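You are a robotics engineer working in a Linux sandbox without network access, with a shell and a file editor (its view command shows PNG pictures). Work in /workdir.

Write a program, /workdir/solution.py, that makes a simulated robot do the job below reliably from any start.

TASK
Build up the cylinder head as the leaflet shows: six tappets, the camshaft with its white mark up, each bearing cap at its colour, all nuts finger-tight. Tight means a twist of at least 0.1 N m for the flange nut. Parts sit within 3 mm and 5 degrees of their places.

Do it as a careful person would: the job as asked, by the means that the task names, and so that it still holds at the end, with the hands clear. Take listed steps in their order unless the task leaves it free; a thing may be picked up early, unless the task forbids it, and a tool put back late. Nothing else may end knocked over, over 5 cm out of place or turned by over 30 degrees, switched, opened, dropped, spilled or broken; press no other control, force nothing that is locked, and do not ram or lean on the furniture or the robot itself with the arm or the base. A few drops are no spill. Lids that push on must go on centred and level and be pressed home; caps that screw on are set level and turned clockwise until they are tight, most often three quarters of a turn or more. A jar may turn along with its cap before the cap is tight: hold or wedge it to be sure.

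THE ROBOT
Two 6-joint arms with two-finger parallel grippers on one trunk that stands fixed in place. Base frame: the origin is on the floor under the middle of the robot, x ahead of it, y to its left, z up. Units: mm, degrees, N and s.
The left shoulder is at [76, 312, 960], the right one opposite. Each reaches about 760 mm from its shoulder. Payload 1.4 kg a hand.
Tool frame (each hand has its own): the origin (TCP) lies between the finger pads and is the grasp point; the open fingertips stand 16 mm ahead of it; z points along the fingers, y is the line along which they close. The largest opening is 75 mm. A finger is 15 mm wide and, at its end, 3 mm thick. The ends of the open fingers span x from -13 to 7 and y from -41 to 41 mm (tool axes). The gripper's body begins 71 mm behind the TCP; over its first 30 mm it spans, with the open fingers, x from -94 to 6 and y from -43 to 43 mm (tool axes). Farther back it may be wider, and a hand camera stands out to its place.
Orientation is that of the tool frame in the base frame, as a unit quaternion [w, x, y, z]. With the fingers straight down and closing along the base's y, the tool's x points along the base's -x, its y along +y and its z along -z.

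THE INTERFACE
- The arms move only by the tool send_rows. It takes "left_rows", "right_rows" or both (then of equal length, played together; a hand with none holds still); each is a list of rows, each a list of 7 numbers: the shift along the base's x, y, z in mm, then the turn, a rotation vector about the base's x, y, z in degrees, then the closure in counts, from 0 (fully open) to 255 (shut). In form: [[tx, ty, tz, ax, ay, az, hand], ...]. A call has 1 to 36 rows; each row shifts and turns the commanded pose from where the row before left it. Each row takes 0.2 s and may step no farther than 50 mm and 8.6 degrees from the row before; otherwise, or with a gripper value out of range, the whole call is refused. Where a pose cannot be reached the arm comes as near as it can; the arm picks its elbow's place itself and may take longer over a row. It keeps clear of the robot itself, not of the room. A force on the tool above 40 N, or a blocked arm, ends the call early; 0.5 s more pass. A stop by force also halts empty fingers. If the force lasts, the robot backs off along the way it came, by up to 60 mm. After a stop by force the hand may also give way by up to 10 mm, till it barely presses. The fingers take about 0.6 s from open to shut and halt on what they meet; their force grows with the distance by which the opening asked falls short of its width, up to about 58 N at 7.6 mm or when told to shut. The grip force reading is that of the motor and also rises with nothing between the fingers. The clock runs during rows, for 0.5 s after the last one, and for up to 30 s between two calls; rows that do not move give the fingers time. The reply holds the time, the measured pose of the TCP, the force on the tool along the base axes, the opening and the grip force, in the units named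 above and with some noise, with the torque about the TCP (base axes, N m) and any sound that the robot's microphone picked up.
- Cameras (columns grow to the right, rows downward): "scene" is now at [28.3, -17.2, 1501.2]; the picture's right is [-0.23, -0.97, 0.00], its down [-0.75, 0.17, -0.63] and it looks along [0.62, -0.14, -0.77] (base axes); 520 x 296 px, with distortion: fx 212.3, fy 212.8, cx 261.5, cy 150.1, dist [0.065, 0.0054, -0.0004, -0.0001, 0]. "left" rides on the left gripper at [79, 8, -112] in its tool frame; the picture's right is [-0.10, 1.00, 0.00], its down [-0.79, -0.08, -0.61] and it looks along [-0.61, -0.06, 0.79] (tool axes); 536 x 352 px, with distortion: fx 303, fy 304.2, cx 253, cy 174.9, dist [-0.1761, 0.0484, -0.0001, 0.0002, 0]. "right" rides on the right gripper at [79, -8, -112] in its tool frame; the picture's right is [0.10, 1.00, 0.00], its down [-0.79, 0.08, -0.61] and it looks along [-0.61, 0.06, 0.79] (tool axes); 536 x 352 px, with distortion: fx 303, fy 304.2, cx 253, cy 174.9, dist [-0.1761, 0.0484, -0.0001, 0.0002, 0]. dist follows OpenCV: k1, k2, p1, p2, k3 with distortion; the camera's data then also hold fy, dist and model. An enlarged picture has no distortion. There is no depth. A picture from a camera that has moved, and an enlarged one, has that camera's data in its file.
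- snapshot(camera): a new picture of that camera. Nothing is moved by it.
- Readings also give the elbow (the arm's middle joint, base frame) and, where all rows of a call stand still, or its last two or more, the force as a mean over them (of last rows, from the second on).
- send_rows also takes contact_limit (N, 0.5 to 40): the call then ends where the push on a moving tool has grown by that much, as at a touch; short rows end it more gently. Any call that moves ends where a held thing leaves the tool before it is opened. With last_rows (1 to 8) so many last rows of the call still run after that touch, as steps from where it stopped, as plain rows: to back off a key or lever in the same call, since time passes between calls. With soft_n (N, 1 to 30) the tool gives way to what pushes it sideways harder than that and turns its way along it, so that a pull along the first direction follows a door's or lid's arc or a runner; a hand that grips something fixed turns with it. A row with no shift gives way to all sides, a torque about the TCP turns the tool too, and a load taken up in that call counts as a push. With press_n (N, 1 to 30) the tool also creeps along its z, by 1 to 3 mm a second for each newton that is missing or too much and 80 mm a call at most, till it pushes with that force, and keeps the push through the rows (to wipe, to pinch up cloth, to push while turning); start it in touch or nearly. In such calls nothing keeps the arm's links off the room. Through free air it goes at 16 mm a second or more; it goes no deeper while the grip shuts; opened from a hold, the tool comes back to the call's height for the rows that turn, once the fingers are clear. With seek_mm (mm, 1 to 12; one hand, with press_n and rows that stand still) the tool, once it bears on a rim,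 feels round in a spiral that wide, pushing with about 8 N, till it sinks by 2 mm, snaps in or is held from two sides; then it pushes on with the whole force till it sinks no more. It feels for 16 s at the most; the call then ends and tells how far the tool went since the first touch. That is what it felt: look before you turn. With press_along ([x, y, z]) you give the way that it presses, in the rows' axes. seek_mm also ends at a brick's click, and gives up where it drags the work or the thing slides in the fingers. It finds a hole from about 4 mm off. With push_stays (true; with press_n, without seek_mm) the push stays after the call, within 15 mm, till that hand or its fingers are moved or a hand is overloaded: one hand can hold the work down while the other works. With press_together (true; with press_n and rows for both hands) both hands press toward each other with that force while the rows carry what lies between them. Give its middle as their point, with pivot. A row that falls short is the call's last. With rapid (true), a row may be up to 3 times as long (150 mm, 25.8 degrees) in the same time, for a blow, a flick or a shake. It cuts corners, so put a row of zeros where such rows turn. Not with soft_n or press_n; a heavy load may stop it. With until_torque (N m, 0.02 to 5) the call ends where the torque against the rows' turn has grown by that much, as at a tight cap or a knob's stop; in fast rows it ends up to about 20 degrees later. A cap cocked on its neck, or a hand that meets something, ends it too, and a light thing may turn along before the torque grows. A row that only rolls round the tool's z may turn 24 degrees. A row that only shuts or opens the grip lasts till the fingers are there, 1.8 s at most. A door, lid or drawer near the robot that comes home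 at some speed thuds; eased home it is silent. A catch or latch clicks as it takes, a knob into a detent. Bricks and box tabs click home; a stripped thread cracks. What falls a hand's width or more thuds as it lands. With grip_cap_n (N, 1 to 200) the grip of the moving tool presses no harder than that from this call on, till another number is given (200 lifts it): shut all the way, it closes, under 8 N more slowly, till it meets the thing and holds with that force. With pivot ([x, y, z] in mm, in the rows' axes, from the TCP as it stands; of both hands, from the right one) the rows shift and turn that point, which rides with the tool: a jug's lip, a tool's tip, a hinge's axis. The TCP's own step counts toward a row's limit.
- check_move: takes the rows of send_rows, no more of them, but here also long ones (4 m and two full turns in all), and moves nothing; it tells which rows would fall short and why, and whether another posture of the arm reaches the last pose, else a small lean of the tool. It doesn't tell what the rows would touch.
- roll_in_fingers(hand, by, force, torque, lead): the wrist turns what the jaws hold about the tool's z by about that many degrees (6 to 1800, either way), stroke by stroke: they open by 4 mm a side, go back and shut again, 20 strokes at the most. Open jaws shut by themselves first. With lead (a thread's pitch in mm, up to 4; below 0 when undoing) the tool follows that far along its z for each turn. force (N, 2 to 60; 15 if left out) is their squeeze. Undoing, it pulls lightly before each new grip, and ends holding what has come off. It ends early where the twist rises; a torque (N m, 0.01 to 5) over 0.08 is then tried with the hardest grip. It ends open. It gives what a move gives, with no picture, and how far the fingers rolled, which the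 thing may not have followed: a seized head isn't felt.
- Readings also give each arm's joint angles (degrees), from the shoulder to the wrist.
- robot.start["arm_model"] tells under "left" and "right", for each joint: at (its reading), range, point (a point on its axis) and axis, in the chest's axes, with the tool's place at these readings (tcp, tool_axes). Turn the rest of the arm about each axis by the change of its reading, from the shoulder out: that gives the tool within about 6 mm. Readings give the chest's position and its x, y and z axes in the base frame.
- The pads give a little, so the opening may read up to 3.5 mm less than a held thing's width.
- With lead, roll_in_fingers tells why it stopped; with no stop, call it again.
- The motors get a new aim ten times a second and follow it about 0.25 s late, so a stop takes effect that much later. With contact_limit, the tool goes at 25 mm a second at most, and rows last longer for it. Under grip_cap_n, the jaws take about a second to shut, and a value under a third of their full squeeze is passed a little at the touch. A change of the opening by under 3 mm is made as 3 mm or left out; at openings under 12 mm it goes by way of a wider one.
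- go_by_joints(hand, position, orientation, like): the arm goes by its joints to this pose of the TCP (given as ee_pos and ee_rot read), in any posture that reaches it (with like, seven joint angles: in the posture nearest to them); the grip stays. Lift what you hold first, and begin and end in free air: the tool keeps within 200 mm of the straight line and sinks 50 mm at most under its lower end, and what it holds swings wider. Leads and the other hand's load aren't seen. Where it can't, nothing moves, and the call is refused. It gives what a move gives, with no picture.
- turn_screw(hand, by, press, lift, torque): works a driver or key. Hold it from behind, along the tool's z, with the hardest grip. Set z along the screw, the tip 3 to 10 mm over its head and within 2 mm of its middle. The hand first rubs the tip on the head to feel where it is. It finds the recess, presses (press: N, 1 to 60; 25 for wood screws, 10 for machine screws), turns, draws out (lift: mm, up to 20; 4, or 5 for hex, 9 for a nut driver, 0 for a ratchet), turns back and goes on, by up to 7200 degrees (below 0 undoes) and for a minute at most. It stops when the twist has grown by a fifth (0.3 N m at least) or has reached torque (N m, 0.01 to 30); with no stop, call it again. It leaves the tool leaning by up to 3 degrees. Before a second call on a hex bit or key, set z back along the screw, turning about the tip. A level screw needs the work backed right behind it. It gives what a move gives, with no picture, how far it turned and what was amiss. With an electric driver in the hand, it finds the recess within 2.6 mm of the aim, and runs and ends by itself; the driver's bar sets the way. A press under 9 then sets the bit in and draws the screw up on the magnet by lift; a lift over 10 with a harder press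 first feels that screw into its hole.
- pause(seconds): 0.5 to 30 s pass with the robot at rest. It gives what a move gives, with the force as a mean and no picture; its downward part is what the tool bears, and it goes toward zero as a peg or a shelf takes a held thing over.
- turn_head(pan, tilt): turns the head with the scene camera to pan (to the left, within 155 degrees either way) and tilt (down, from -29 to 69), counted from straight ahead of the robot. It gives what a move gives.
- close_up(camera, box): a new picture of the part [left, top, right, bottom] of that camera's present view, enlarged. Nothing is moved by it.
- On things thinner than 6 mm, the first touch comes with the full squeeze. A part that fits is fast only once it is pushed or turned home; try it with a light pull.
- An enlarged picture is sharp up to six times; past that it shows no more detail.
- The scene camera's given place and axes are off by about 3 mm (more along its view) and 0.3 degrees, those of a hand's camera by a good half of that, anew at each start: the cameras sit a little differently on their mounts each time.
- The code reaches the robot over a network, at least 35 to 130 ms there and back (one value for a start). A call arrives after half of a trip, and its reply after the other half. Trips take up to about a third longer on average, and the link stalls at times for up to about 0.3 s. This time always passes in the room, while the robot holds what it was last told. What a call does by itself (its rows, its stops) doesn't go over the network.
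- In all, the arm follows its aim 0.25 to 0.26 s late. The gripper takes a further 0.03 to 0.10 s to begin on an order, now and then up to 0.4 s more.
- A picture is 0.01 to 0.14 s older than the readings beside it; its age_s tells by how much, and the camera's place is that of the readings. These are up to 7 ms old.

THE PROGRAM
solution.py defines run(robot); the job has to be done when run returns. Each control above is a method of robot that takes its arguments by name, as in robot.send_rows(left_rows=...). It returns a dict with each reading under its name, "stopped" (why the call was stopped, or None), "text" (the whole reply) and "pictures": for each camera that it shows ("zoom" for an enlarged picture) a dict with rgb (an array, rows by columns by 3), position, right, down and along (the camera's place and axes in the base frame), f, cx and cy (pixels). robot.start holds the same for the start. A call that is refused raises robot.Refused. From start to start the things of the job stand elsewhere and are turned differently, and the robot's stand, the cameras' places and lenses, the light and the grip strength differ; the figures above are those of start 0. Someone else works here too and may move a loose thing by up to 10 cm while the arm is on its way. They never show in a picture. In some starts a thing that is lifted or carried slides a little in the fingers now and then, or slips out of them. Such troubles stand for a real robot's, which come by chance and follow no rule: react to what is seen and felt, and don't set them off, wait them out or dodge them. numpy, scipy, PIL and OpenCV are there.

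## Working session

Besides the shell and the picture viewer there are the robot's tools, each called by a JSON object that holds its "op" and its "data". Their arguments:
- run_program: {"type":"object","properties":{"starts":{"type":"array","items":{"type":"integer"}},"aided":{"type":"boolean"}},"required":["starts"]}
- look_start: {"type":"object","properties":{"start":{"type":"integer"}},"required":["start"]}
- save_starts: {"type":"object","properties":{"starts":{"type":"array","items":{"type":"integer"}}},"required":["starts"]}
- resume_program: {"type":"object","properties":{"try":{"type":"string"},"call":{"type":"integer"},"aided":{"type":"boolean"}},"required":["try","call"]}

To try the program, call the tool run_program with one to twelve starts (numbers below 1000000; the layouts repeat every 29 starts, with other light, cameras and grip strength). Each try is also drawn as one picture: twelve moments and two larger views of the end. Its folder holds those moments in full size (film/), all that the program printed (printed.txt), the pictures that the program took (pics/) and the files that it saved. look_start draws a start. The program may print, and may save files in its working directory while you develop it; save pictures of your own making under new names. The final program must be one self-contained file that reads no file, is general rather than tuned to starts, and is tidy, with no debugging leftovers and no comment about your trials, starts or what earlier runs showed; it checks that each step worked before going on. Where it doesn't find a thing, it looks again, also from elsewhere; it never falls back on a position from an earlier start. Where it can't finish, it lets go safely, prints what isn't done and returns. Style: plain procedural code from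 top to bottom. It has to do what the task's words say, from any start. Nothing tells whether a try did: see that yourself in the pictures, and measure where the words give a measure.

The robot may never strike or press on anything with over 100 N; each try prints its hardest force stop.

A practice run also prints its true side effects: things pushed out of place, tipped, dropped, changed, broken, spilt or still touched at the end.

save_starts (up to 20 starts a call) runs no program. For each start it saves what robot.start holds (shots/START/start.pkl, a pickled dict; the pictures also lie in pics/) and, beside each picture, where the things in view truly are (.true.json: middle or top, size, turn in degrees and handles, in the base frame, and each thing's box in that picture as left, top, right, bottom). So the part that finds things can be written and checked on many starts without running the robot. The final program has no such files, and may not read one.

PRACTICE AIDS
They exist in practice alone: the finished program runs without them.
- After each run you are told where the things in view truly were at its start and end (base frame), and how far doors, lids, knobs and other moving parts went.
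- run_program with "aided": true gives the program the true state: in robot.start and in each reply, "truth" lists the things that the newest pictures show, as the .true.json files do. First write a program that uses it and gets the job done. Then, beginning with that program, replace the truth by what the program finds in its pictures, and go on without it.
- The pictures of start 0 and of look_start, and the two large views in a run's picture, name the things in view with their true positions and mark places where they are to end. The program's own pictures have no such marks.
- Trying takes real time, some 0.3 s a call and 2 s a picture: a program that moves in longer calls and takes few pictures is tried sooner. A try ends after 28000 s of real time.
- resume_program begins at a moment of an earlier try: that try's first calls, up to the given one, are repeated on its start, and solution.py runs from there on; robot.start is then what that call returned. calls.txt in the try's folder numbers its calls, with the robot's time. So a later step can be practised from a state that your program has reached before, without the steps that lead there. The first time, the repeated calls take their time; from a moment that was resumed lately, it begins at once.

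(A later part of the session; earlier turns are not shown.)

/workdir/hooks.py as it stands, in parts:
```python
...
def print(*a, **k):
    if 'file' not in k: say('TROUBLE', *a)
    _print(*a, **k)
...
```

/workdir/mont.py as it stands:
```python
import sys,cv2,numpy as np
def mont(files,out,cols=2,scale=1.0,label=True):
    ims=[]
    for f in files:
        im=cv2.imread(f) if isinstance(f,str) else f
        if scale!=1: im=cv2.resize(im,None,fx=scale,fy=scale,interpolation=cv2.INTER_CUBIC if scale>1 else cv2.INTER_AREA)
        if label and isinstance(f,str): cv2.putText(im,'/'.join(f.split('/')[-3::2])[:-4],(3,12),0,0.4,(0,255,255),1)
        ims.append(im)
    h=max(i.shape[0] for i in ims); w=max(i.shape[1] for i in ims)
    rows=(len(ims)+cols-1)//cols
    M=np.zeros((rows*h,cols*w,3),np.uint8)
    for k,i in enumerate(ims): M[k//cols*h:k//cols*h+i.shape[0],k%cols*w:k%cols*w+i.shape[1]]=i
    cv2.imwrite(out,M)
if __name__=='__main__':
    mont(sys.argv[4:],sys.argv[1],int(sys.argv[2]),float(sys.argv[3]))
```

View /workdir/runs/070_start5005/film.png

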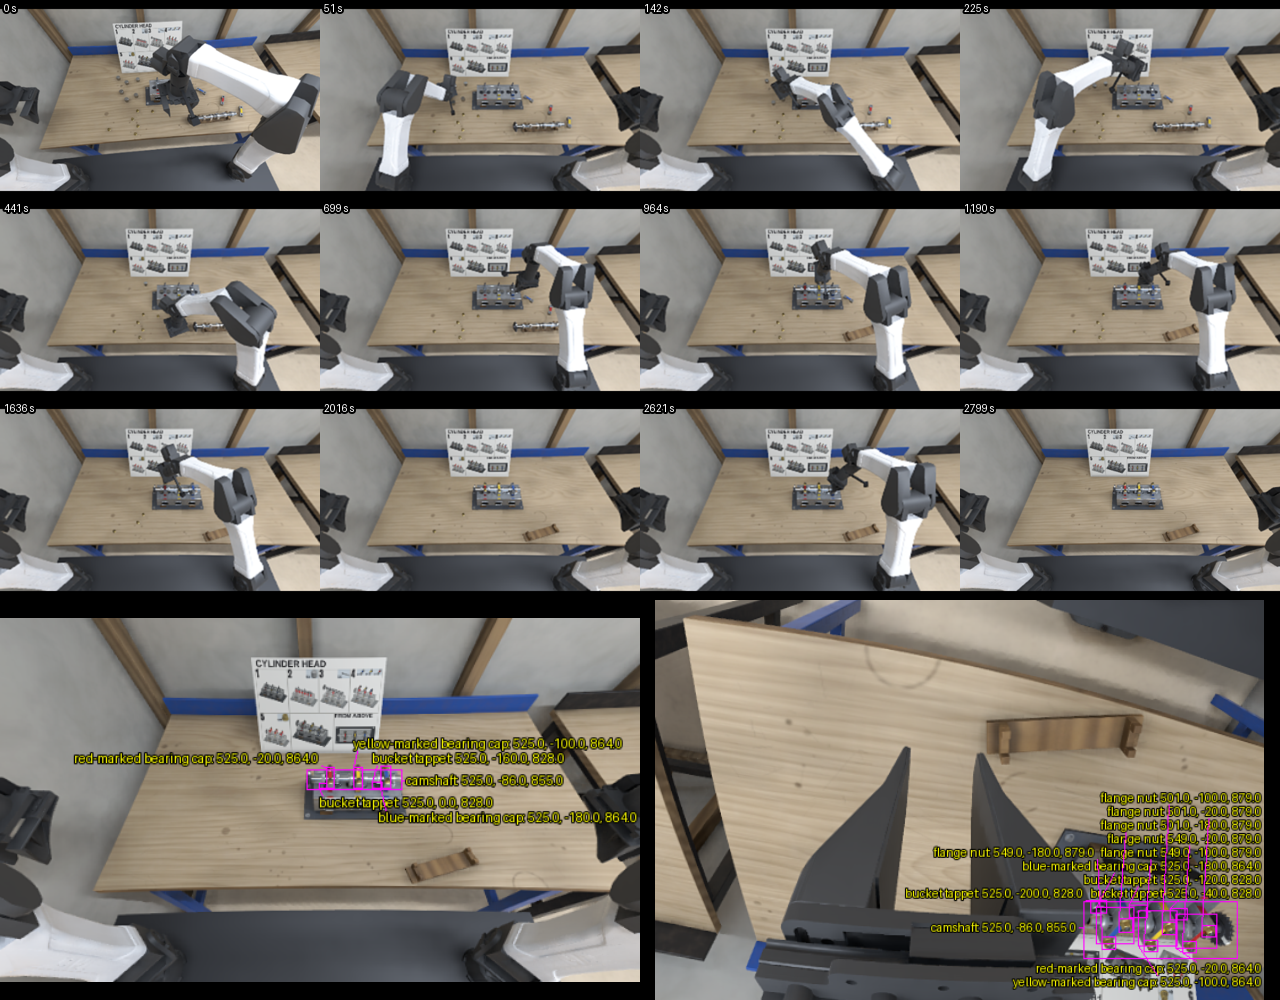

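```bash
cd /workdir && md5sum solution.py tmp/solution_070.py && ls runs | grep '^070' && for s in 5001 5005; do ls runs/070_start$s; ls runs/070_start$s/pics | sort -n | tail -4; done; cat py; sed -n 1,80p dv.py
```

```text
1499eda08420f0756dca5179999df542  solution.py
1499eda08420f0756dca5179999df542  tmp/solution_070.py
070_start5001
070_start5002
070_start5003
070_start5004
070_start5005
070_start5006
070_start5007
070_start5008
070_start5009
070_start5010
070_start5011
070_start5012
calls.txt
film
film.png
pics
printed.txt
solution.py
1188_zoom.json
1188_zoom.png
1195_zoom.json
1195_zoom.png
calls.txt
film
film.png
pics
printed.txt
solution.py
1367_zoom.json
1367_zoom.png
1373_zoom.json
1373_zoom.png
#!/bin/bash
# ./py script.py [args]: runs with /workdir on the path, output trimmed
cd /workdir; PYTHONPATH=$PYTHONPATH:/workdir python3 "$@" 2>&1 | cut -c1-${C:-260} | head -${N:-70}
import sys; sys.path.insert(0,'/workdir')
import lib; from lib import *
import json,pickle,glob
from mont import mont
np.set_printoptions(precision=2,suppress=True,linewidth=200)
def finish(v):
    v['rgb']=np.asarray(v['rgb'],'f4')/255; v['smooth']=cv2.GaussianBlur(np.sqrt(v['rgb']),(0,0),.7); H,W=v['rgb'].shape[:2]
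    v['barred']=np.unpackbits(v['barred'])[:H*W].reshape(H,W) if 'barred' in v else np.zeros((H,W),'u1'); return v
def oldview(f):
    j=json.load(open(f+'.json')); return finish(dict(camera='scene',f=j['f'],centre=np.array([j['cx'],j['cy']]),rgb=cv2.imread(f+'.png')[:,:,::-1],pose=camera_in_base(j)))
def myview(f): return finish(pickle.load(open(f,'rb')))
def draw(v,items=(),sc=1.5,text=None,crop=None):
    im=cv2.resize((v['rgb'][:,:,::-1]*255).astype('u1'),None,fx=sc,fy=sc,interpolation=cv2.INTER_CUBIC); pts=[]
    for k,(model,T) in enumerate(items):
        uv=outline_in(v,model,T)[1] if callable(model) else project(v,apply(T,model)); pts.append(uv)
        for u in uv: cv2.circle(im,tuple(np.clip((u+.5)*sc*16-8,-1e6,1e6).astype(int)),14,[(0,255,0),(255,0,255),(0,0,255),(255,255,0)][k%4],-1,cv2.LINE_AA,4)
    if crop: im=cv2.getRectSubPix(im,crop,tuple(((pts[0].max(0)+pts[0].min(0))/2*sc).astype(float)))
    if v['camera']!='scene': im=im[::-1,::-1].copy()
    if text is not None: cv2.putText(im,str(text),(4,16),0,.5,(0,255,255),1)
    return im
def truths(s):
    T={}
    for c in ['scene','left','right']:
        for t in json.load(open(f'/workdir/shots/{s%29}/pics/000_{c}.true.json'))['things']: T[(t['name'],tuple(t['centre']))]=t
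    return list(T.values())
def bundle(items,make,g,doubt,stages=((2.5,1.5),(1.5,1),(1,),(1,),(1,)),reg=.05,fixed=()):
    """items: list of [views,start,T]; make(g,item)->model. Refines the params g."""
    keys=[k for k in g if k not in fixed]
    for blurs in stages:
        N=np.eye(len(keys))*reg; rhs=np.zeros(len(keys)); sups=[]
        for it in items:
            model=make(g,it); it[2],cov,sup=fit(it[0],model,it[1],doubt,it[2],blurs); T=it[2]; sups.append(sup); A=[];B=[];b=[];blur=blurs[-1]
            for v in it[0]:
                M=inv(v['pose'])@T; eye=inv(M)[:3,3]; E=model(eye); pts,uv,n=outline_in(v,model,T)
                if len(pts)<4: continue
                idx=np.abs(E[None,:,:3]-pts[:,None]).sum(2).argmin(1); dP=[]
                for k in keys:
                    E2=make({**g,k:g[k]+1e-4},it)(eye); dP.append((E2[idx,:3]-pts)/1e-4 if len(E2)==len(E) else 0*pts)
                off,w=edges_near(v,uv,n,int(2*blur+1.5)); vo=w*np.exp(-.5*(off/blur)**2); r=off[np.arange(len(off)),vo.argmax(1)]; sw=np.sqrt(vo.max(1))[:,None]/blur
                seen=apply(M,pts); sl=np.c_[n,-(n*seen[:,:2]).sum(1)/seen[:,2]]*v['f']/seen[:,2:]@M[:3,:3]
                A.append(np.c_[sl,np.radians(np.cross(pts,sl))]*sw); B.append(np.einsum('kij,ij->ik',np.clip(dP,-50,50),sl)*sw); b.append(r*sw[:,0])
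            if not A: continue
            L=np.linalg.cholesky(inv(doubt)).T
            A=np.vstack(A+[L]);B=np.vstack(B+[np.zeros((6,len(keys)))]);b=np.concatenate(b+[-L@six(inv(it[1])@T)]); Q=np.linalg.qr(A)[0]; B=B-Q@(Q.T@B); N+=B.T@B; rhs+=B.T@b
        for k,x in zip(keys,np.linalg.solve(N,rhs)): g[k]+=x
    print({k:round(float(x),2) for k,x in g.items()},'support',np.round(sups,2))
    return g
world.update(parts=[],fixtures={},misses=[],failures=[])
def view7(n):
    v=pickle.load(open('/workdir/runs/007_start16/my/%03d.pkl'%n,'rb'))
    return finish(dict(camera=v['cam'],f=v['f'],centre=np.array([v['cx'],v['cy']]),rgb=v['rgb'],pose=camera_in_base(v),n=n))
```

```bash
cd /workdir && wc solution.py && grep -n '^def ' solution.py
```

```text
  2194  15152 108720 solution.py
29:def shift(x, y=None, z=None):
35:def spin(axis, degrees):
47:def pose(six):
54:def six(T):
59:def step_between(A, B):
64:def inv(T):
68:def apply(T, points):
73:def heading(T):
77:def lean(T):
82:def wrap(degrees, period=360):
86:def reach(azimuth, tilt):
93:def frames(hand, q):
106:def forward(hand, q):
110:def inverse(hand, T):
129:def joint_axes(hand, F):
135:def jacobian(hand, q, point=(0, 0, 0)):
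142:def gravity_torques(hand, q, load):
167:def trimmed(hand, q, errors):
174:def elbow(hand, q):
179:def joint_errors(hand, q, errors):
183:def base_pose(errors):
187:def tool_pose(hand, q=None, errors=None):
194:def first_errors(hand):
204:def camera_pose(hand, errors=None):
209:def joints_for(hand, T):
225:def joint_room(q):
243:def read_pose(reply, hand):
249:def note(reply):
266:def hold(hand, part):
270:def rows_for(hand, commands):
289:def send(hand, commands, **options):
310:def arrives_after_all(hand, command):
323:def lead_for(hand, q, force, point):
328:def resting(hand, q):
334:def slackened(hand, q):
341:def follow(hand, path, gap=None, free=True, rest=1, regrip=None, push=(0, 0, 0), **options):
363:def calm(hand):
372:def straight(start, end, stride):
379:def line(hand, T, stride=20, **options):
384:def nudge(hand, change):
409:def miss_at(hand, T, point, glide):
420:def settle(hand, T, slack, point=(0, 0, 0), hover=0, tries=8):
445:def go_by_joints(hand, q):
453:def set_fingers(hand, gap, force=None):
461:def camera_in_base(picture):
468:def pixels(view, points):
473:def project(view, points):
477:def blot(view, points):
483:def take(camera, around=None, width=None):
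513:def segment(a, b, n):
518:def polyline(corners, spacing):
523:def rectangle(a, b, spacing):
531:def arc(centre, radius, n, middle=0, span=360):
536:def bearing(eye, centre=(0, 0)):
540:def flanks(centre, radius, low, high, eye, n):
547:def moved(T, edges):
551:def in_sight(edges, eye, boxes):
562:def past_disc(edges, eye, radius, low, high):
570:def outline_in(view, model, T):
584:def sample(image, uv):
589:def edges_near(view, uv, normal, reach_px):
604:def fit(views, model, start, doubt, T=None, blurs=(3, 1.7, 1), edge_error=0.0):
638:def likely_places(view, model, T, within, count):
657:def find(views, model, start, doubt, within, variants=(np.eye(4),), count=3, blurs=(4, 2.5, 1.5, 1)):
664:def spread(*deviations, about=np.eye(4)):
680:def head_model(eye):
718:def fingers_model(eye):
728:def leaflet_model(eye):
733:def tappet_top_model(eye):
739:def tappet_model(eye):
746:def nut_model(eye):
762:def cap_model(eye):
782:def camshaft_model(eye):
837:def kind_of(name):
841:def turns_of(kind):
846:def middle(kind, T):
850:def fitted():
854:def fitted_boxes(without=None):
860:def hulls(kind, margin=0.0):
867:def hull(kind):
871:def rests(kind):
884:def stands(part):
888:def floor_of(kind, T):
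892:def bulk(part):
903:def paint(rgb, colour):
910:def head_guesses(view):
922:def wake(robot):
933:def parked(hand):
937:def find_head():
950:def find_fingers(hand):
960:def sight_head(hand, views, within=0):
982:def find_head_again(hand):
987:def corners(solid, margin=0):
992:def grid_of(xs, ys, z):
996:def bar(view, T, solids):
1001:def bar_known(view):
1011:def is_barred(view, point):
1015:def behind_head(point, eye):
1019:def find_leaflet():
1041:def mapped(view, image, grid):
1048:def table_map(view):
1056:def peaks(score, least, apart, grid=TABLE_GRID):
1062:def standing(view, point, height):
1068:def hints(view):
1096:def level_at(points):
1102:def changes(view, first):
1112:def support_in(view, model, T):
1116:def misses_at(kind, T):
1121:def lie_of(kind, view, at, within):
1132:def leaning(view, T, heights):
1139:def any_roll(views, poses, within):
1147:def end_for_end(view, T, expected):
1160:def is_another_cap(view, name, T):
1168:def missing():
1173:def find_fallen(name, guesses):
1191:def find_shaft_on_head():
1199:def recognise(views):
1225:def survey():
1239:def view_of_head():
1243:def past_posts(view):
1252:def newly_at(name, place, before, after):
1272:def block(a, b, spacing):
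1280:def finger_points(gap, spacing):
1297:def obstacles(without=None):
1304:def clearance(points, around, thinnest=0):
1322:def hand_room(hand, poses, gap, around, spacing):
1332:def rising(hand, q, stride=20):
1341:def over(hand, T, height):
1349:def lift(hand, height=32):
1353:def travel(hand, goal, gap=None):
1384:def pinch(lowest, tilt, turn=0):
1395:def shaft_holds(roll):
1400:def grips(kind):
1415:def sag(hand, q, kg):
1421:def pose_costs(hand, poses, gap, around, spacing, rise, kg=0):
1436:def attitudes(kind, task):
1449:def width_of(kind, grip):
1460:def grip_costs(hand, part, T, task, ways):
1473:def free_spots(part):
1490:def cheapest(plans):
1496:def route(parts, mouth):
1521:def still_to_do(kind, T):
1529:def holds_on(kind, T):
1539:def any_grip(hand, part, T):
1564:def rescue(parts):
1570:def laid(kind, held, tilt):
1577:def landing(hand, spots):
1600:def raking(part):
1620:def righting(part):
1634:def vantage(spot):
1650:def held_pose(hand):
1654:def tool_for(hand, T, height=0):
1659:def views_of(hand, part, T, width):
1665:def look_at(hand, part, within):
1691:def look_at_load(hand, views, doubt):
1705:def look_at_work(hand, within=0, doubt=0.7):
1718:def narrowed(opening, T):
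1723:def pick(hand, part, turn, grip):
1757:def let_go(hand, gap):
1768:def put_down(hand, spots):
1782:def rake(part):
1804:def align(hand, goal):
1817:def land(hand, point, height):
1824:def work_in(hand, T, point, first, last, sway=(1, 1)):
1834:def attitude_for(hand, mouth):
1844:def carry_over(hand, mouth):
1857:def insert(hand, mouth):
1889:def point_at(hand, T):
1900:def push_upright(part, force):
1914:def press_home(part, force):
1935:def stroke_for(part):
1954:def nut_height(hand, part, heights):
1966:def tighten(part):
2027:def mishaps():
2032:def park(*hands):
2039:def clear_for(hand):
2043:def get_bearings(hand):
2057:def get_ready():
2067:def loose(name):
2071:def search(name):
2090:def bring(parts, place):
2117:def is_seated(part, within):
2123:def make_safe():
2140:def install(name, place):
2178:def run(robot):
```

```bash
cd /workdir && sed -n 676,717p solution.py; sed -n 780,836p solution.py; sed -n 600,678p solution.py; sed -n 1135,1146p solution.py; sed -n 1960,2025p solution.py; sed -n 2112,2194p solution.py; cat mont.py
```

```text
FINGER = ((15, -5.4, 6, 3), (4, -15.2, 6, 4.1), (-6, -24.1, 6, 5.9), (-14, -31.3, 6, 8.2), (-28, -43.7, 6.5, 13.9),
          (-50, -62, 8, 22), (-70, -80, 8, 26))


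def head_model(eye):
    edges, boxes = [], [(-50, -127, -62, 50, 127, -1.5)]
    for y in BEARINGS.values():
        edges += [rectangle((-52.64, y - 9.05, 4.87), (-46, y + 9.05, 4.87), 3),
                  rectangle((-33.33, y - 6.92, 9.27), (-33.33, y + 6.92, 23.43), 2.5)]
        boxes.append((-15, y - 6, 0, 15, y + 6, 16))
        for s in (-1, 1):
            stud = (s * STUD_X, y)
            edges += [flanks(stud, 3.89, 28, 55, eye, 8),
                      arc((*stud, STUD_TOP), 2.85, 6, bearing(eye, stud) + 180, 160),
                      rectangle((s * 15.2, y - 8.93, POST_TOP), (s * 33, y + 8.93, POST_TOP), 4.3)]
            edges += [segment((s * x, y + side, 2), (s * x, y + side, 25), 4) for x in (15.2, 32.9) for side in (-8.55, 8.55)]
            boxes += [(s * 15, y - 8.8, 0, s * 33, y + 8.8, POST_TOP), (s * STUD_X - 3, y - 3, 0, s * STUD_X + 3, y + 3, 56)]
        port = [arc((0, 9.22 * s, 0), 13, 6, 90 * s, 175) for s in (-1, 1)]
        port += [segment((13 * s, -9.22 * s, 0), (13 * s, 9.22 * s, 0), 5) for s in (-1, 1)]
        port = moved(shift(-55.74, y, -40.1) @ spin(1, 90), np.vstack(port))
        port[:, 0] += 3.45 * ((np.cross(port[:, 3:], (1, 0, 0)) * (eye - port[:, :3])).sum(1) < 0)
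        edges.append(port)
    for y in BORES:
        near, steep = bearing(eye, (0, y)), eye[2] > np.hypot(eye[0], eye[1] - y)
        edges += [arc((0, y, 0), 13.18, 16, near + 180, 180),
                  arc((0, y, 0), 13.18, 12, near, 160) if steep else arc((0, y, 1), 14.2, 10, near, 90)]
    plate = rectangle((-69.74, -159.56, -82.3), (69.74, 159.56, -82.3), 13)
    plate[:, 2] -= 5.7 * ((np.cross(plate[:, 3:], (0, 0, 1)) * (eye - plate[:, :3])).sum(1) > 0)
    for s in (-1, 1):
        edges += [arc((57.9 * s, y, -81.3), 7.81, 10) for y in (-147.8, 147.8)]
        edges += [segment((50.64 * s, y, -60), (50.64 * s, y, -12), 6) for y in (-127.74, 127.74)]
        edges += [segment((-44, 127.9 * s, z), (44, 127.9 * s, z), 10) for z in (0, -62.7)]
        edges.append(rectangle((45.34 * s, -127.9, 4.53), (53.83 * s, 127.9, 4.53), 11))
        boxes.append((45.4 * s, -127.9, -4, 53.7 * s, 127.9, 4.3))
    edges = [in_sight(np.vstack(edges + [plate]), eye, boxes + fitted_boxes())]
    for part in fitted():
        if part['kind'] not in ROUND:
            own = moved(part['pose'], KINDS[part['kind']]['model'](apply(inv(part['pose']), eye)))
            edges.append(in_sight(own[::3], eye, boxes + fitted_boxes(part)))
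    return np.vstack(edges)




def camshaft_model(eye):
    """The camshaft along y, white mark up. It is drawn standing on end and then laid down."""
    lying = spin(0, -90)
    eye = apply(inv(lying), eye)
    lobe = np.vstack([arc((0, 0, 0), 14.75, 14, 180, 253), arc((14.6, 0, 0), 6.04, 4, 0, 107),
                      segment((8.8, -11.85, 0), (18.2, -4.85, 0), 4), segment((18.2, 4.85, 0), (8.8, 11.85, 0), 4)])
    tooth = polyline([(23.9, -3.07, 0), (27.4, 0, 0), (23.9, 3.07, 0)], 9)
    teeth = np.vstack([moved(spin(2, 360 / 22 * k - 90), tooth) for k in range(1, 22)])
    discs = [(moved(spin(2, nose), lobe), 14.75, y - 5.55, y + 5.55) for y, nose in zip(BORES, np.repeat((-90, 150, 30), 2))]
    discs += [(arc((0, 0, 0), r, 20), r, a, b) for r, a, b in ((13, 6.6, 9.4), (13, -9.4, -6.6), (16, 133, 149), (11, -122, 140))]
    discs.append((teeth, 24, 136.2, 142))
    edges = [flanks((0, 0), 11, -122, 133, eye, 60), rectangle((-3.55, -28.3, 135.6), (3.55, -28.3, 142.5), 1.7)]
    edges += [segment((x, -28.3, z), (x, -17, z), 5) for x in (-3.55, 3.55) for z in (135.6, 142.5)]
    for rim, _, low, high in discs:
        front = (np.cross(rim[:, 3:], (0, 0, 1)) * (eye - rim[:, :3])).sum(1) > 0
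        edges += [moved(shift(0, 0, z), rim[front | (s * (eye[2] - z) > 0)]) for z, s in ((low, -1), (high, 1))]
    edges = in_sight(np.vstack(edges), eye, [(-3.55, -28.3, 135.6, 3.55, -14, 142.5)])
    for _, radius, low, high in discs:
        edges = past_disc(edges, eye, radius, low, high)
    return moved(lying, edges)


# A solid is an upright block with rounded corners: x, y, half length, half width, radius, bottom, top.
HEAD_SOLIDS = [(0, 0, 54, 128, 0, TABLE, 0), (0, 0, 70, 160, 0, TABLE, PLATE)] + [
    (58 * s, y, 0, 0, 8, TABLE, PLATE + 7) for s in (-1, 1) for y in (-148, 148)] + [
    (49.6 * s, 0, 4.3, 128, 0, 0, 4.6) for s in (-1, 1)] + [
    (x * s, y, *shape) for y in BEARINGS.values() for s in (-1, 1) for x, *shape in (
        (STUD_X, 0, 0, 3.9, 0, STUD_TOP), (STUD_X, 8.9, 8.9, 0, 0, POST_TOP), (12, 3, 6, 0, 0, POST_TOP), (4.5, 4.5, 6, 0, 0, 18))]
LEAFLET_SOLIDS = [(100 + 0.29 * z, 0, 100 - 0.29 * z, 213, 0, 0, z + 11) for z in range(0, 263, 11)]
CRADLE_SOLIDS = [(0, 0, 22, 100, 0, 0, 9), (0, 80, 22, 6, 0, 0, 34), (0, -80, 22, 6, 0, 0, 34)]
ROBOT_SOLIDS = [(0, 0, 172, 500, 0, 0, 860), (60, 300, 0, 0, 60, 0, 1000), (60, -300, 0, 0, 60, 0, 1000)]
# askew: doubt about a found part's turn; width: where it is gripped; opening, squeeze: of the fingers, to take it;
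# mouth, seat: its height as it starts into its place, and in it; hover: how far over the mouth it is lined up;
# slack: how well, along and about each axis; sway: how hard it is worked in along x and y.
KINDS = {
    'camshaft': dict(model=camshaft_model, askew=2, width=22, opening=56, squeeze=200, kg=0.8,
                     mouth=33, seat=26, hover=8, slack=(1.5, 0.6, 4, 0.8, 1.5, 1), sway=(0.7, 3.3),
                     solids=[(0, 6, 9, 128, 0, -11, 11), (0, 141, 16, 8, 0, -16, 16)]
                     + [(0, 139, a, 3.5, 0, -b, b) for a, b in ((27.5, 14), (23.5, 23.5), (14, 28.5))]
                     + [(0, y, 12, 1.5, 0, -13, 13) for y in (-8, 8)]
                     + [(x, y, 15, 5.6, 0, -16, top) for y, x, top in zip(BORES, (0, 0, -2, -2, 2, 2), (21, 21, 15, 15, 15, 15))]),
    'cap': dict(model=cap_model, askew=6, width=12, opening=40, squeeze=40, kg=0.04,
                mouth=STUD_TOP, seat=26.3, hover=5, slack=(0.6, 0.6, 3, 2.5, 2.5, 1.2), sway=(1, 1),
                solids=[(0, 0, 15, 6, 0, 0, 18), (24, 0, 9, 9, 0, 0, 18), (-24, 0, 9, 9, 0, 0, 18)]),
    'tappet': dict(model=tappet_model, askew=0, width=26, opening=48, squeeze=40, kg=0.05,
                   mouth=0, seat=-11.6, hover=5, slack=(0.6, 0.6, 3, 2.5, 2.5, 15), sway=(1, 1),
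                   solids=[(0, 0, 0, 0, 13, 0, 24)]),
    'nut': dict(model=nut_model, askew=20, width=13, opening=34, squeeze=40, kg=0.01,
                mouth=STUD_TOP, seat=44.1, hover=5, slack=(0.6, 0.6, 3, 2.5, 2.5, 15), sway=(1, 1),
                solids=[(0, 0, 0, 0, 7, 0, 11), (0, 0, 0, 0, 8.5, 0, 3)]),
}
ROUND = ('tappet', 'nut')
PADS = (0, 0, 9)


    return (np.where(strength > 0, np.take_along_axis(offsets, best, 1), 0),
            strength / (strength + 0.03) * np.sqrt(strength / (strength[:, :1] + 1e-9)))


def fit(views, model, start, doubt, T=None, blurs=(3, 1.7, 1), edge_error=0.0):
    """Draws a model onto the edges in the views, from pose T, held to `start` by `doubt`.

    Returns the pose, its covariance and the share of the outline that lies on edges."""
    T = start if T is None else T
    prior, information, support = inv(doubt), inv(doubt), 0.0
    for blur in blurs:
        found = []
        for view in views:
            points, uv, normal = outline_in(view, model, T)
            if len(points) > 3:
                offsets, worth = edges_near(view, uv, normal, int(2 * blur + 1.5))
                found.append((view, points, normal, (uv * normal).sum(1)[:, None] + offsets, worth))
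        if not found:
            return T, doubt, 0.0
        for _ in range(4):
            information, pull, weights = prior, -prior @ six(inv(start) @ T), []
            for view, points, normal, targets, worth in found:
                to_camera = inv(view['pose']) @ T
                seen = apply(to_camera, points)
                misses = targets - (pixels(view, seen) * normal).sum(1)[:, None]
                votes = worth * np.exp(-0.5 * (misses / blur) ** 2)
                miss, weight = misses[np.arange(len(votes)), votes.argmax(1)], votes.max(1)
                slope = np.c_[normal, -(normal * seen[:, :2]).sum(1) / seen[:, 2]] * view['f'] / seen[:, 2:] @ to_camera[:3, :3]
                J = np.c_[slope, np.radians(np.cross(points, slope))]
                sure = weight / (blur ** 2 + (edge_error * view['f'] / seen[:, 2]) ** 2)
                information = information + J.T * sure @ J
                pull = pull + J.T @ (sure * miss)
                weights.append(weight)
            T = T @ pose(np.linalg.solve(information, pull))
        support = np.concatenate(weights).mean()
    return T, inv(information), support


def likely_places(view, model, T, within, count):
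    """Slides a model's outline over a view by up to `within` mm; the best poses."""
    points, uv, normal = outline_in(view, model, T)
    if len(points) < 8:
        return []
    scale = view['f'] / np.median(apply(inv(view['pose']) @ T, points)[:, 2])
    stride = max(1.5, within * scale / 22)
    soft = cv2.GaussianBlur(view['smooth'], (0, 0), 0.7 * stride)
    grid = np.arange(-within * scale, within * scale + stride, stride)
    slides = np.stack(np.meshgrid(grid, grid), -1).reshape(-1, 2)
    thin = slice(None, None, len(points) // 200 + 1)
    at, across = uv[thin, None] + slides, stride * normal[thin, None]
    slope = np.linalg.norm(sample(soft, at + across) - sample(soft, at - across), axis=2)
    score = (slope / (slope + 0.05)).mean(0).reshape(len(grid), -1)
    peaks = np.flatnonzero(score == cv2.dilate(score, np.ones((3, 3))))
    peaks = peaks[np.argsort(-score.flat[peaks])[:count]]
    return [shift(view['pose'][:3, :2] @ slides[k] / scale) @ T for k in peaks]


def find(views, model, start, doubt, within, variants=(np.eye(4),), count=3, blurs=(4, 2.5, 1.5, 1)):
    """Like fit, but searches first; `variants` are other attitudes to try."""
    tries = [T for variant in variants for T in likely_places(views[0], model, start @ variant, within, count)]
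    fits = [fit(views, model, start, doubt, T, blurs) for T in tries]
    return max(fits, key=lambda result: result[2], default=(start, doubt, 0.0))


def spread(*deviations, about=np.eye(4)):
    """A covariance from deviations along and about the world's axes, for a thing at pose `about`."""
    A = np.kron(np.eye(2), about[:3, :3])
    return A.T @ np.diag(np.array(deviations, float) ** 2) @ A


# ---------------------------------------------------------------- the things' shapes

BEARINGS = {'red': 80, 'yellow': 0, 'blue': -80}
BORES = (100, 60, 20, -20, -60, -100)
STUD_X, STUD_TOP, POST_TOP = 24, 57.25, 25.9
# Sections of a finger: z, back x, front x, thickness.
FINGER = ((15, -5.4, 6, 3), (4, -15.2, 6, 4.1), (-6, -24.1, 6, 5.9), (-14, -31.3, 6, 8.2), (-28, -43.7, 6.5, 13.9),
          (-50, -62, 8, 22), (-70, -80, 8, 26))

    pitch = np.degrees(np.arcsin((heights[1] - heights[0]) / 261))
    return shift((tail + wheel) / 2) @ spin(2, bearing(wheel, tail[:2]) - 90) @ spin(0, pitch) @ shift(0, -8, 0)


def any_roll(views, poses, within):
    """The likeliest pose of a camshaft that lies near one of the poses, rolled in any way, and its support."""
    fits = [find(views, camshaft_model, T @ roll, spread(within, within, 10, 5, 15, 4, about=roll), within, count=2, blurs=(5, 3, 1.7, 1))
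            for T in poses for roll in spin(1, np.arange(0, 360, 30))]
    T, _, support = max(fits, key=lambda result: result[2])
    return T, support


    fits = [fit([dict(view, pose=camera_pose(hand))], nut_model, shift(*part['place'], height) @ turn,
                spread(0.5, 0.5, 3, 2, 2, 20), blurs=(8, 5, 3, 1.7, 1)) for height in heights for turn in turns_of('nut')]
    T, _, support = max(fits, key=lambda result: result[2])
    return T[2, 3] if support > 0.3 else heights[0]


def tighten(part):
    """Runs a nut down its stud until it stands on the cap and has twice resisted the fingers."""
    hand, grip, first, last = stroke_for(part)
    arm, seat, height, offset = arms[hand], KINDS['nut']['seat'], part['pose'][2, 3], np.zeros(3)

    def at(azimuth):
        return shift(*part['place'], max(height - 2, seat + 0.4)) @ spin(2, azimuth) @ grip

    def swing(start, end, stride, aside=(0, 0, 0), **options):
        azimuths = np.linspace(start, end, int(np.ceil(abs(end - start) / stride)) + 1)[1:]
        follow(hand, list(joints_for(hand, shift(aside) @ at(azimuths))), free=False, **options)

    def stroke():
        """Turns the nut once. Tells why that ended early, if it did."""
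        gently = height - PITCH * (first - last) / 360 < seat + 0.5
        try:
            swing(first, last, 4 if gently else 7, regrip=0, grip_cap_n=40, **({'until_torque': TWIST} if gently else {}))
        except Trouble as stop:
            if 'torque' not in str(stop) and 'left the tool' not in str(stop):
                raise
            return str(stop)
        return ''

    world['failures'].append((hand, at(first)))
    travel(hand, over(hand, at(first), 26), NUT_OPENING)
    find_head_again(hand)
    height = nut_height(hand, part, [height])
    line(hand, at(first), 5)
    resisted, missed, unseen = 0, 0, np.inf
    for _ in range(int(4500 / (first - last))):
        if unseen >= 350 or height < seat + 1:
            height, unseen = nut_height(hand, part, [height]), 0
        if resisted >= 2 and height < seat + 1:
            world['failures'].pop()
            return lift(hand)
        settle(hand, at(first), (4, 4, 2.8, 6, 6, 12), PADS, tries=2)
        stop = stroke()
        reached = np.clip(heading(tool_pose(hand) @ inv(grip)), last, first - 1)
        if 9 < arm['gap'] < 16.8:
            resisted = (resisted + ('torque' in stop)) * bool(stop)
            height, unseen = max(seat, height - PITCH * (first - reached) / 360), unseen + first - last
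        else:
            missed, unseen = missed + 1, np.inf
        if stop:
            set_fingers(hand, NUT_OPENING)
            go_by_joints(hand, resting(hand, arm['q']))
        swing(reached, first, 7, offset, regrip=NUT_OPENING)
        if not stop:
            offset = np.clip(offset + 0.7 * miss_at(hand, at(first), PADS, False)[0][:3], -6, 6)
        if missed > 5:
            break
    raise Trouble('the %s does not become tight' % part['name'])


# ---------------------------------------------------------------- the job

STEPS = ([('tappet', (0, y)) for y in BORES] + [('camshaft', (0, 0))] + [(colour + ' cap', (0, y)) for colour, y in BEARINGS.items()]
         + [('nut', (x, BEARINGS[colour])) for colour in ('yellow', 'red', 'blue') for x in (STUD_X, -STUD_X)])
HIDING_PLACES = [(105, 70), (105, -70)] + [(x, y) for y in (220, -220, 0, 420, -420) for x in (-170, 0, 170) if y or x < 0]

        world['parts'] = [other for other in world['parts'] if other is not part]
        return
    raise Trouble('no hand can bring the %s to its place' % parts[0]['name'])


def is_seated(part, within):
    """Whether a part is seen to lie within that distance of its place, and the camshaft with its mark up."""
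    off = step_between(shift(*part['place'], KINDS[part['kind']]['seat']), part['pose'])
    return np.linalg.norm(off[:3]) < within and (part['kind'] != 'camshaft' or np.linalg.norm(off[3:]) < 3.5)


def make_safe():
    """Puts down whatever is held, and takes both hands clear."""
    for hand, arm in arms.items():
        for _ in range(3):
            try:
                if arm['part']:
                    lift(hand)
                    put_down(hand, free_spots(arm['part']))
                elif np.abs(arm['q'] - parked(hand)).max() > 8:
                    set_fingers(hand, min(OPEN, arm['gap'] + 14) * (arm['gap'] > 3))
                    lift(hand, 48)
                park(hand)
                break
            except mishaps() as trouble:
                print('While clearing away:', trouble)


def install(name, place):
    """Keeps at one part until the scene camera shows it in its place."""
    before, tight, fruitless, pushes, presses = view_of_head(), name != 'nut', 0, 0, 0
    for attempt in range(16):
        try:
            park(*HANDS)
            part = newly_at(name, place, before, view_of_head()) if attempt else None
            if attempt and not part:
                survey()
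            world['parts'] = [other for other in world['parts'] if other.get('place') != place or other['state'] == 'fitted'] + [part] * bool(part)
            if not part:
                parts = search(name) if name in missing() and (attempt % 4 < 2 or not loose(name)) else loose(name)
                if not parts:
                    fruitless += 1
                    world['failures'].clear()
                    raise Trouble('no %s is to be found' % name)
                bring(parts, place)
            elif tight and is_seated(part, 2.5 + presses / 2):
                part.update(state='fitted', pose=shift(*place, KINDS[part['kind']]['seat']))
                return
            elif name == 'nut':
                tighten(part)
                tight = True
            elif name == 'tappet' and lean(part['pose']) > 8 and pushes < 4 and push_upright(part, 1.5 + pushes / 2):
                pushes += 1
            elif name != 'camshaft' and part['pose'][2, 3] < KINDS[part['kind']]['mouth'] - 2 and presses < 4:
                presses += 1
                press_home(part, 3 + 3 * presses)
            else:
                bring([part], place)
        except mishaps() as trouble:
            print('At the %s: %s' % (name, trouble))
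            make_safe()
            if any(arm['part'] for arm in arms.values()) or fruitless > 2:
                break
    raise Trouble('the %s could not be fitted' % name)


def run(robot):
    wake(robot)
    done = 0
    try:
        get_ready()
        for name, place in STEPS:
            if done and kind_of(name) != kind_of(STEPS[done - 1][0]):
                survey()
            install(name, place)
            done += 1
    except mishaps() as trouble:
        print('Giving up:', trouble)
        make_safe()
    for name, place in STEPS[done:]:
        print('Not done: the %s at %s on the head' % (name, place))
    if done == len(STEPS):
        print('The head is built up and all nuts are tight.')
import sys,cv2,numpy as np
def mont(files,out,cols=2,scale=1.0,label=True):
    ims=[]
    for f in files:
        im=cv2.imread(f) if isinstance(f,str) else f
        if scale!=1: im=cv2.resize(im,None,fx=scale,fy=scale,interpolation=cv2.INTER_CUBIC if scale>1 else cv2.INTER_AREA)
        if label and isinstance(f,str): cv2.putText(im,'/'.join(f.split('/')[-3::2])[:-4],(3,12),0,0.4,(0,255,255),1)
        ims.append(im)
    h=max(i.shape[0] for i in ims); w=max(i.shape[1] for i in ims)
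    rows=(len(ims)+cols-1)//cols
    M=np.zeros((rows*h,cols*w,3),np.uint8)
    for k,i in enumerate(ims): M[k//cols*h:k//cols*h+i.shape[0],k%cols*w:k%cols*w+i.shape[1]]=i
    cv2.imwrite(out,M)
if __name__=='__main__':
    mont(sys.argv[4:],sys.argv[1],int(sys.argv[2]),float(sys.argv[3]))
```

```bash
cd /workdir && cat > tmp/ends.py <<'E'
import glob,cv2,numpy as np,os
ims=[]
for s in range(5001,5013):
    fs=sorted(glob.glob(f'runs/070_start{s}/pics/*_zoom.png'),key=lambda f:int(os.path.basename(f).split('_')[0]))
    im=cv2.imread(fs[-1]); print(s,fs[-1],im.shape)
    h,w=im.shape[:2]; sc=480/w; im=cv2.resize(im,(480,int(h*sc)),interpolation=cv2.INTER_AREA)
    c=np.zeros((340,480,3),'u1'); c[:min(340,im.shape[0])]=im[:340]
    cv2.putText(c,str(s),(4,18),0,.6,(0,255,255),2); ims.append(c)
cv2.imwrite('tmp/ends_070.png',np.vstack([np.hstack(ims[i:i+3]) for i in range(0,12,3)]))
E
./py tmp/ends.py
```

```text
5001 runs/070_start5001/pics/1195_zoom.png (295, 520, 3)
5002 runs/070_start5002/pics/1239_zoom.png (295, 520, 3)
5003 runs/070_start5003/pics/1418_zoom.png (295, 520, 3)
5004 runs/070_start5004/pics/1243_zoom.png (295, 520, 3)
5005 runs/070_start5005/pics/1373_zoom.png (295, 520, 3)
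5006 runs/070_start5006/pics/1236_zoom.png (295, 520, 3)
5007 runs/070_start5007/pics/1247_zoom.png (295, 520, 3)
5008 runs/070_start5008/pics/1233_zoom.png (295, 520, 3)
5009 runs/070_start5009/pics/1266_zoom.png (295, 520, 3)
5010 runs/070_start5010/pics/1403_zoom.png (295, 520, 3)
5011 runs/070_start5011/pics/1310_zoom.png (295, 520, 3)
5012 runs/070_start5012/pics/1139_zoom.png (295, 520, 3)
```

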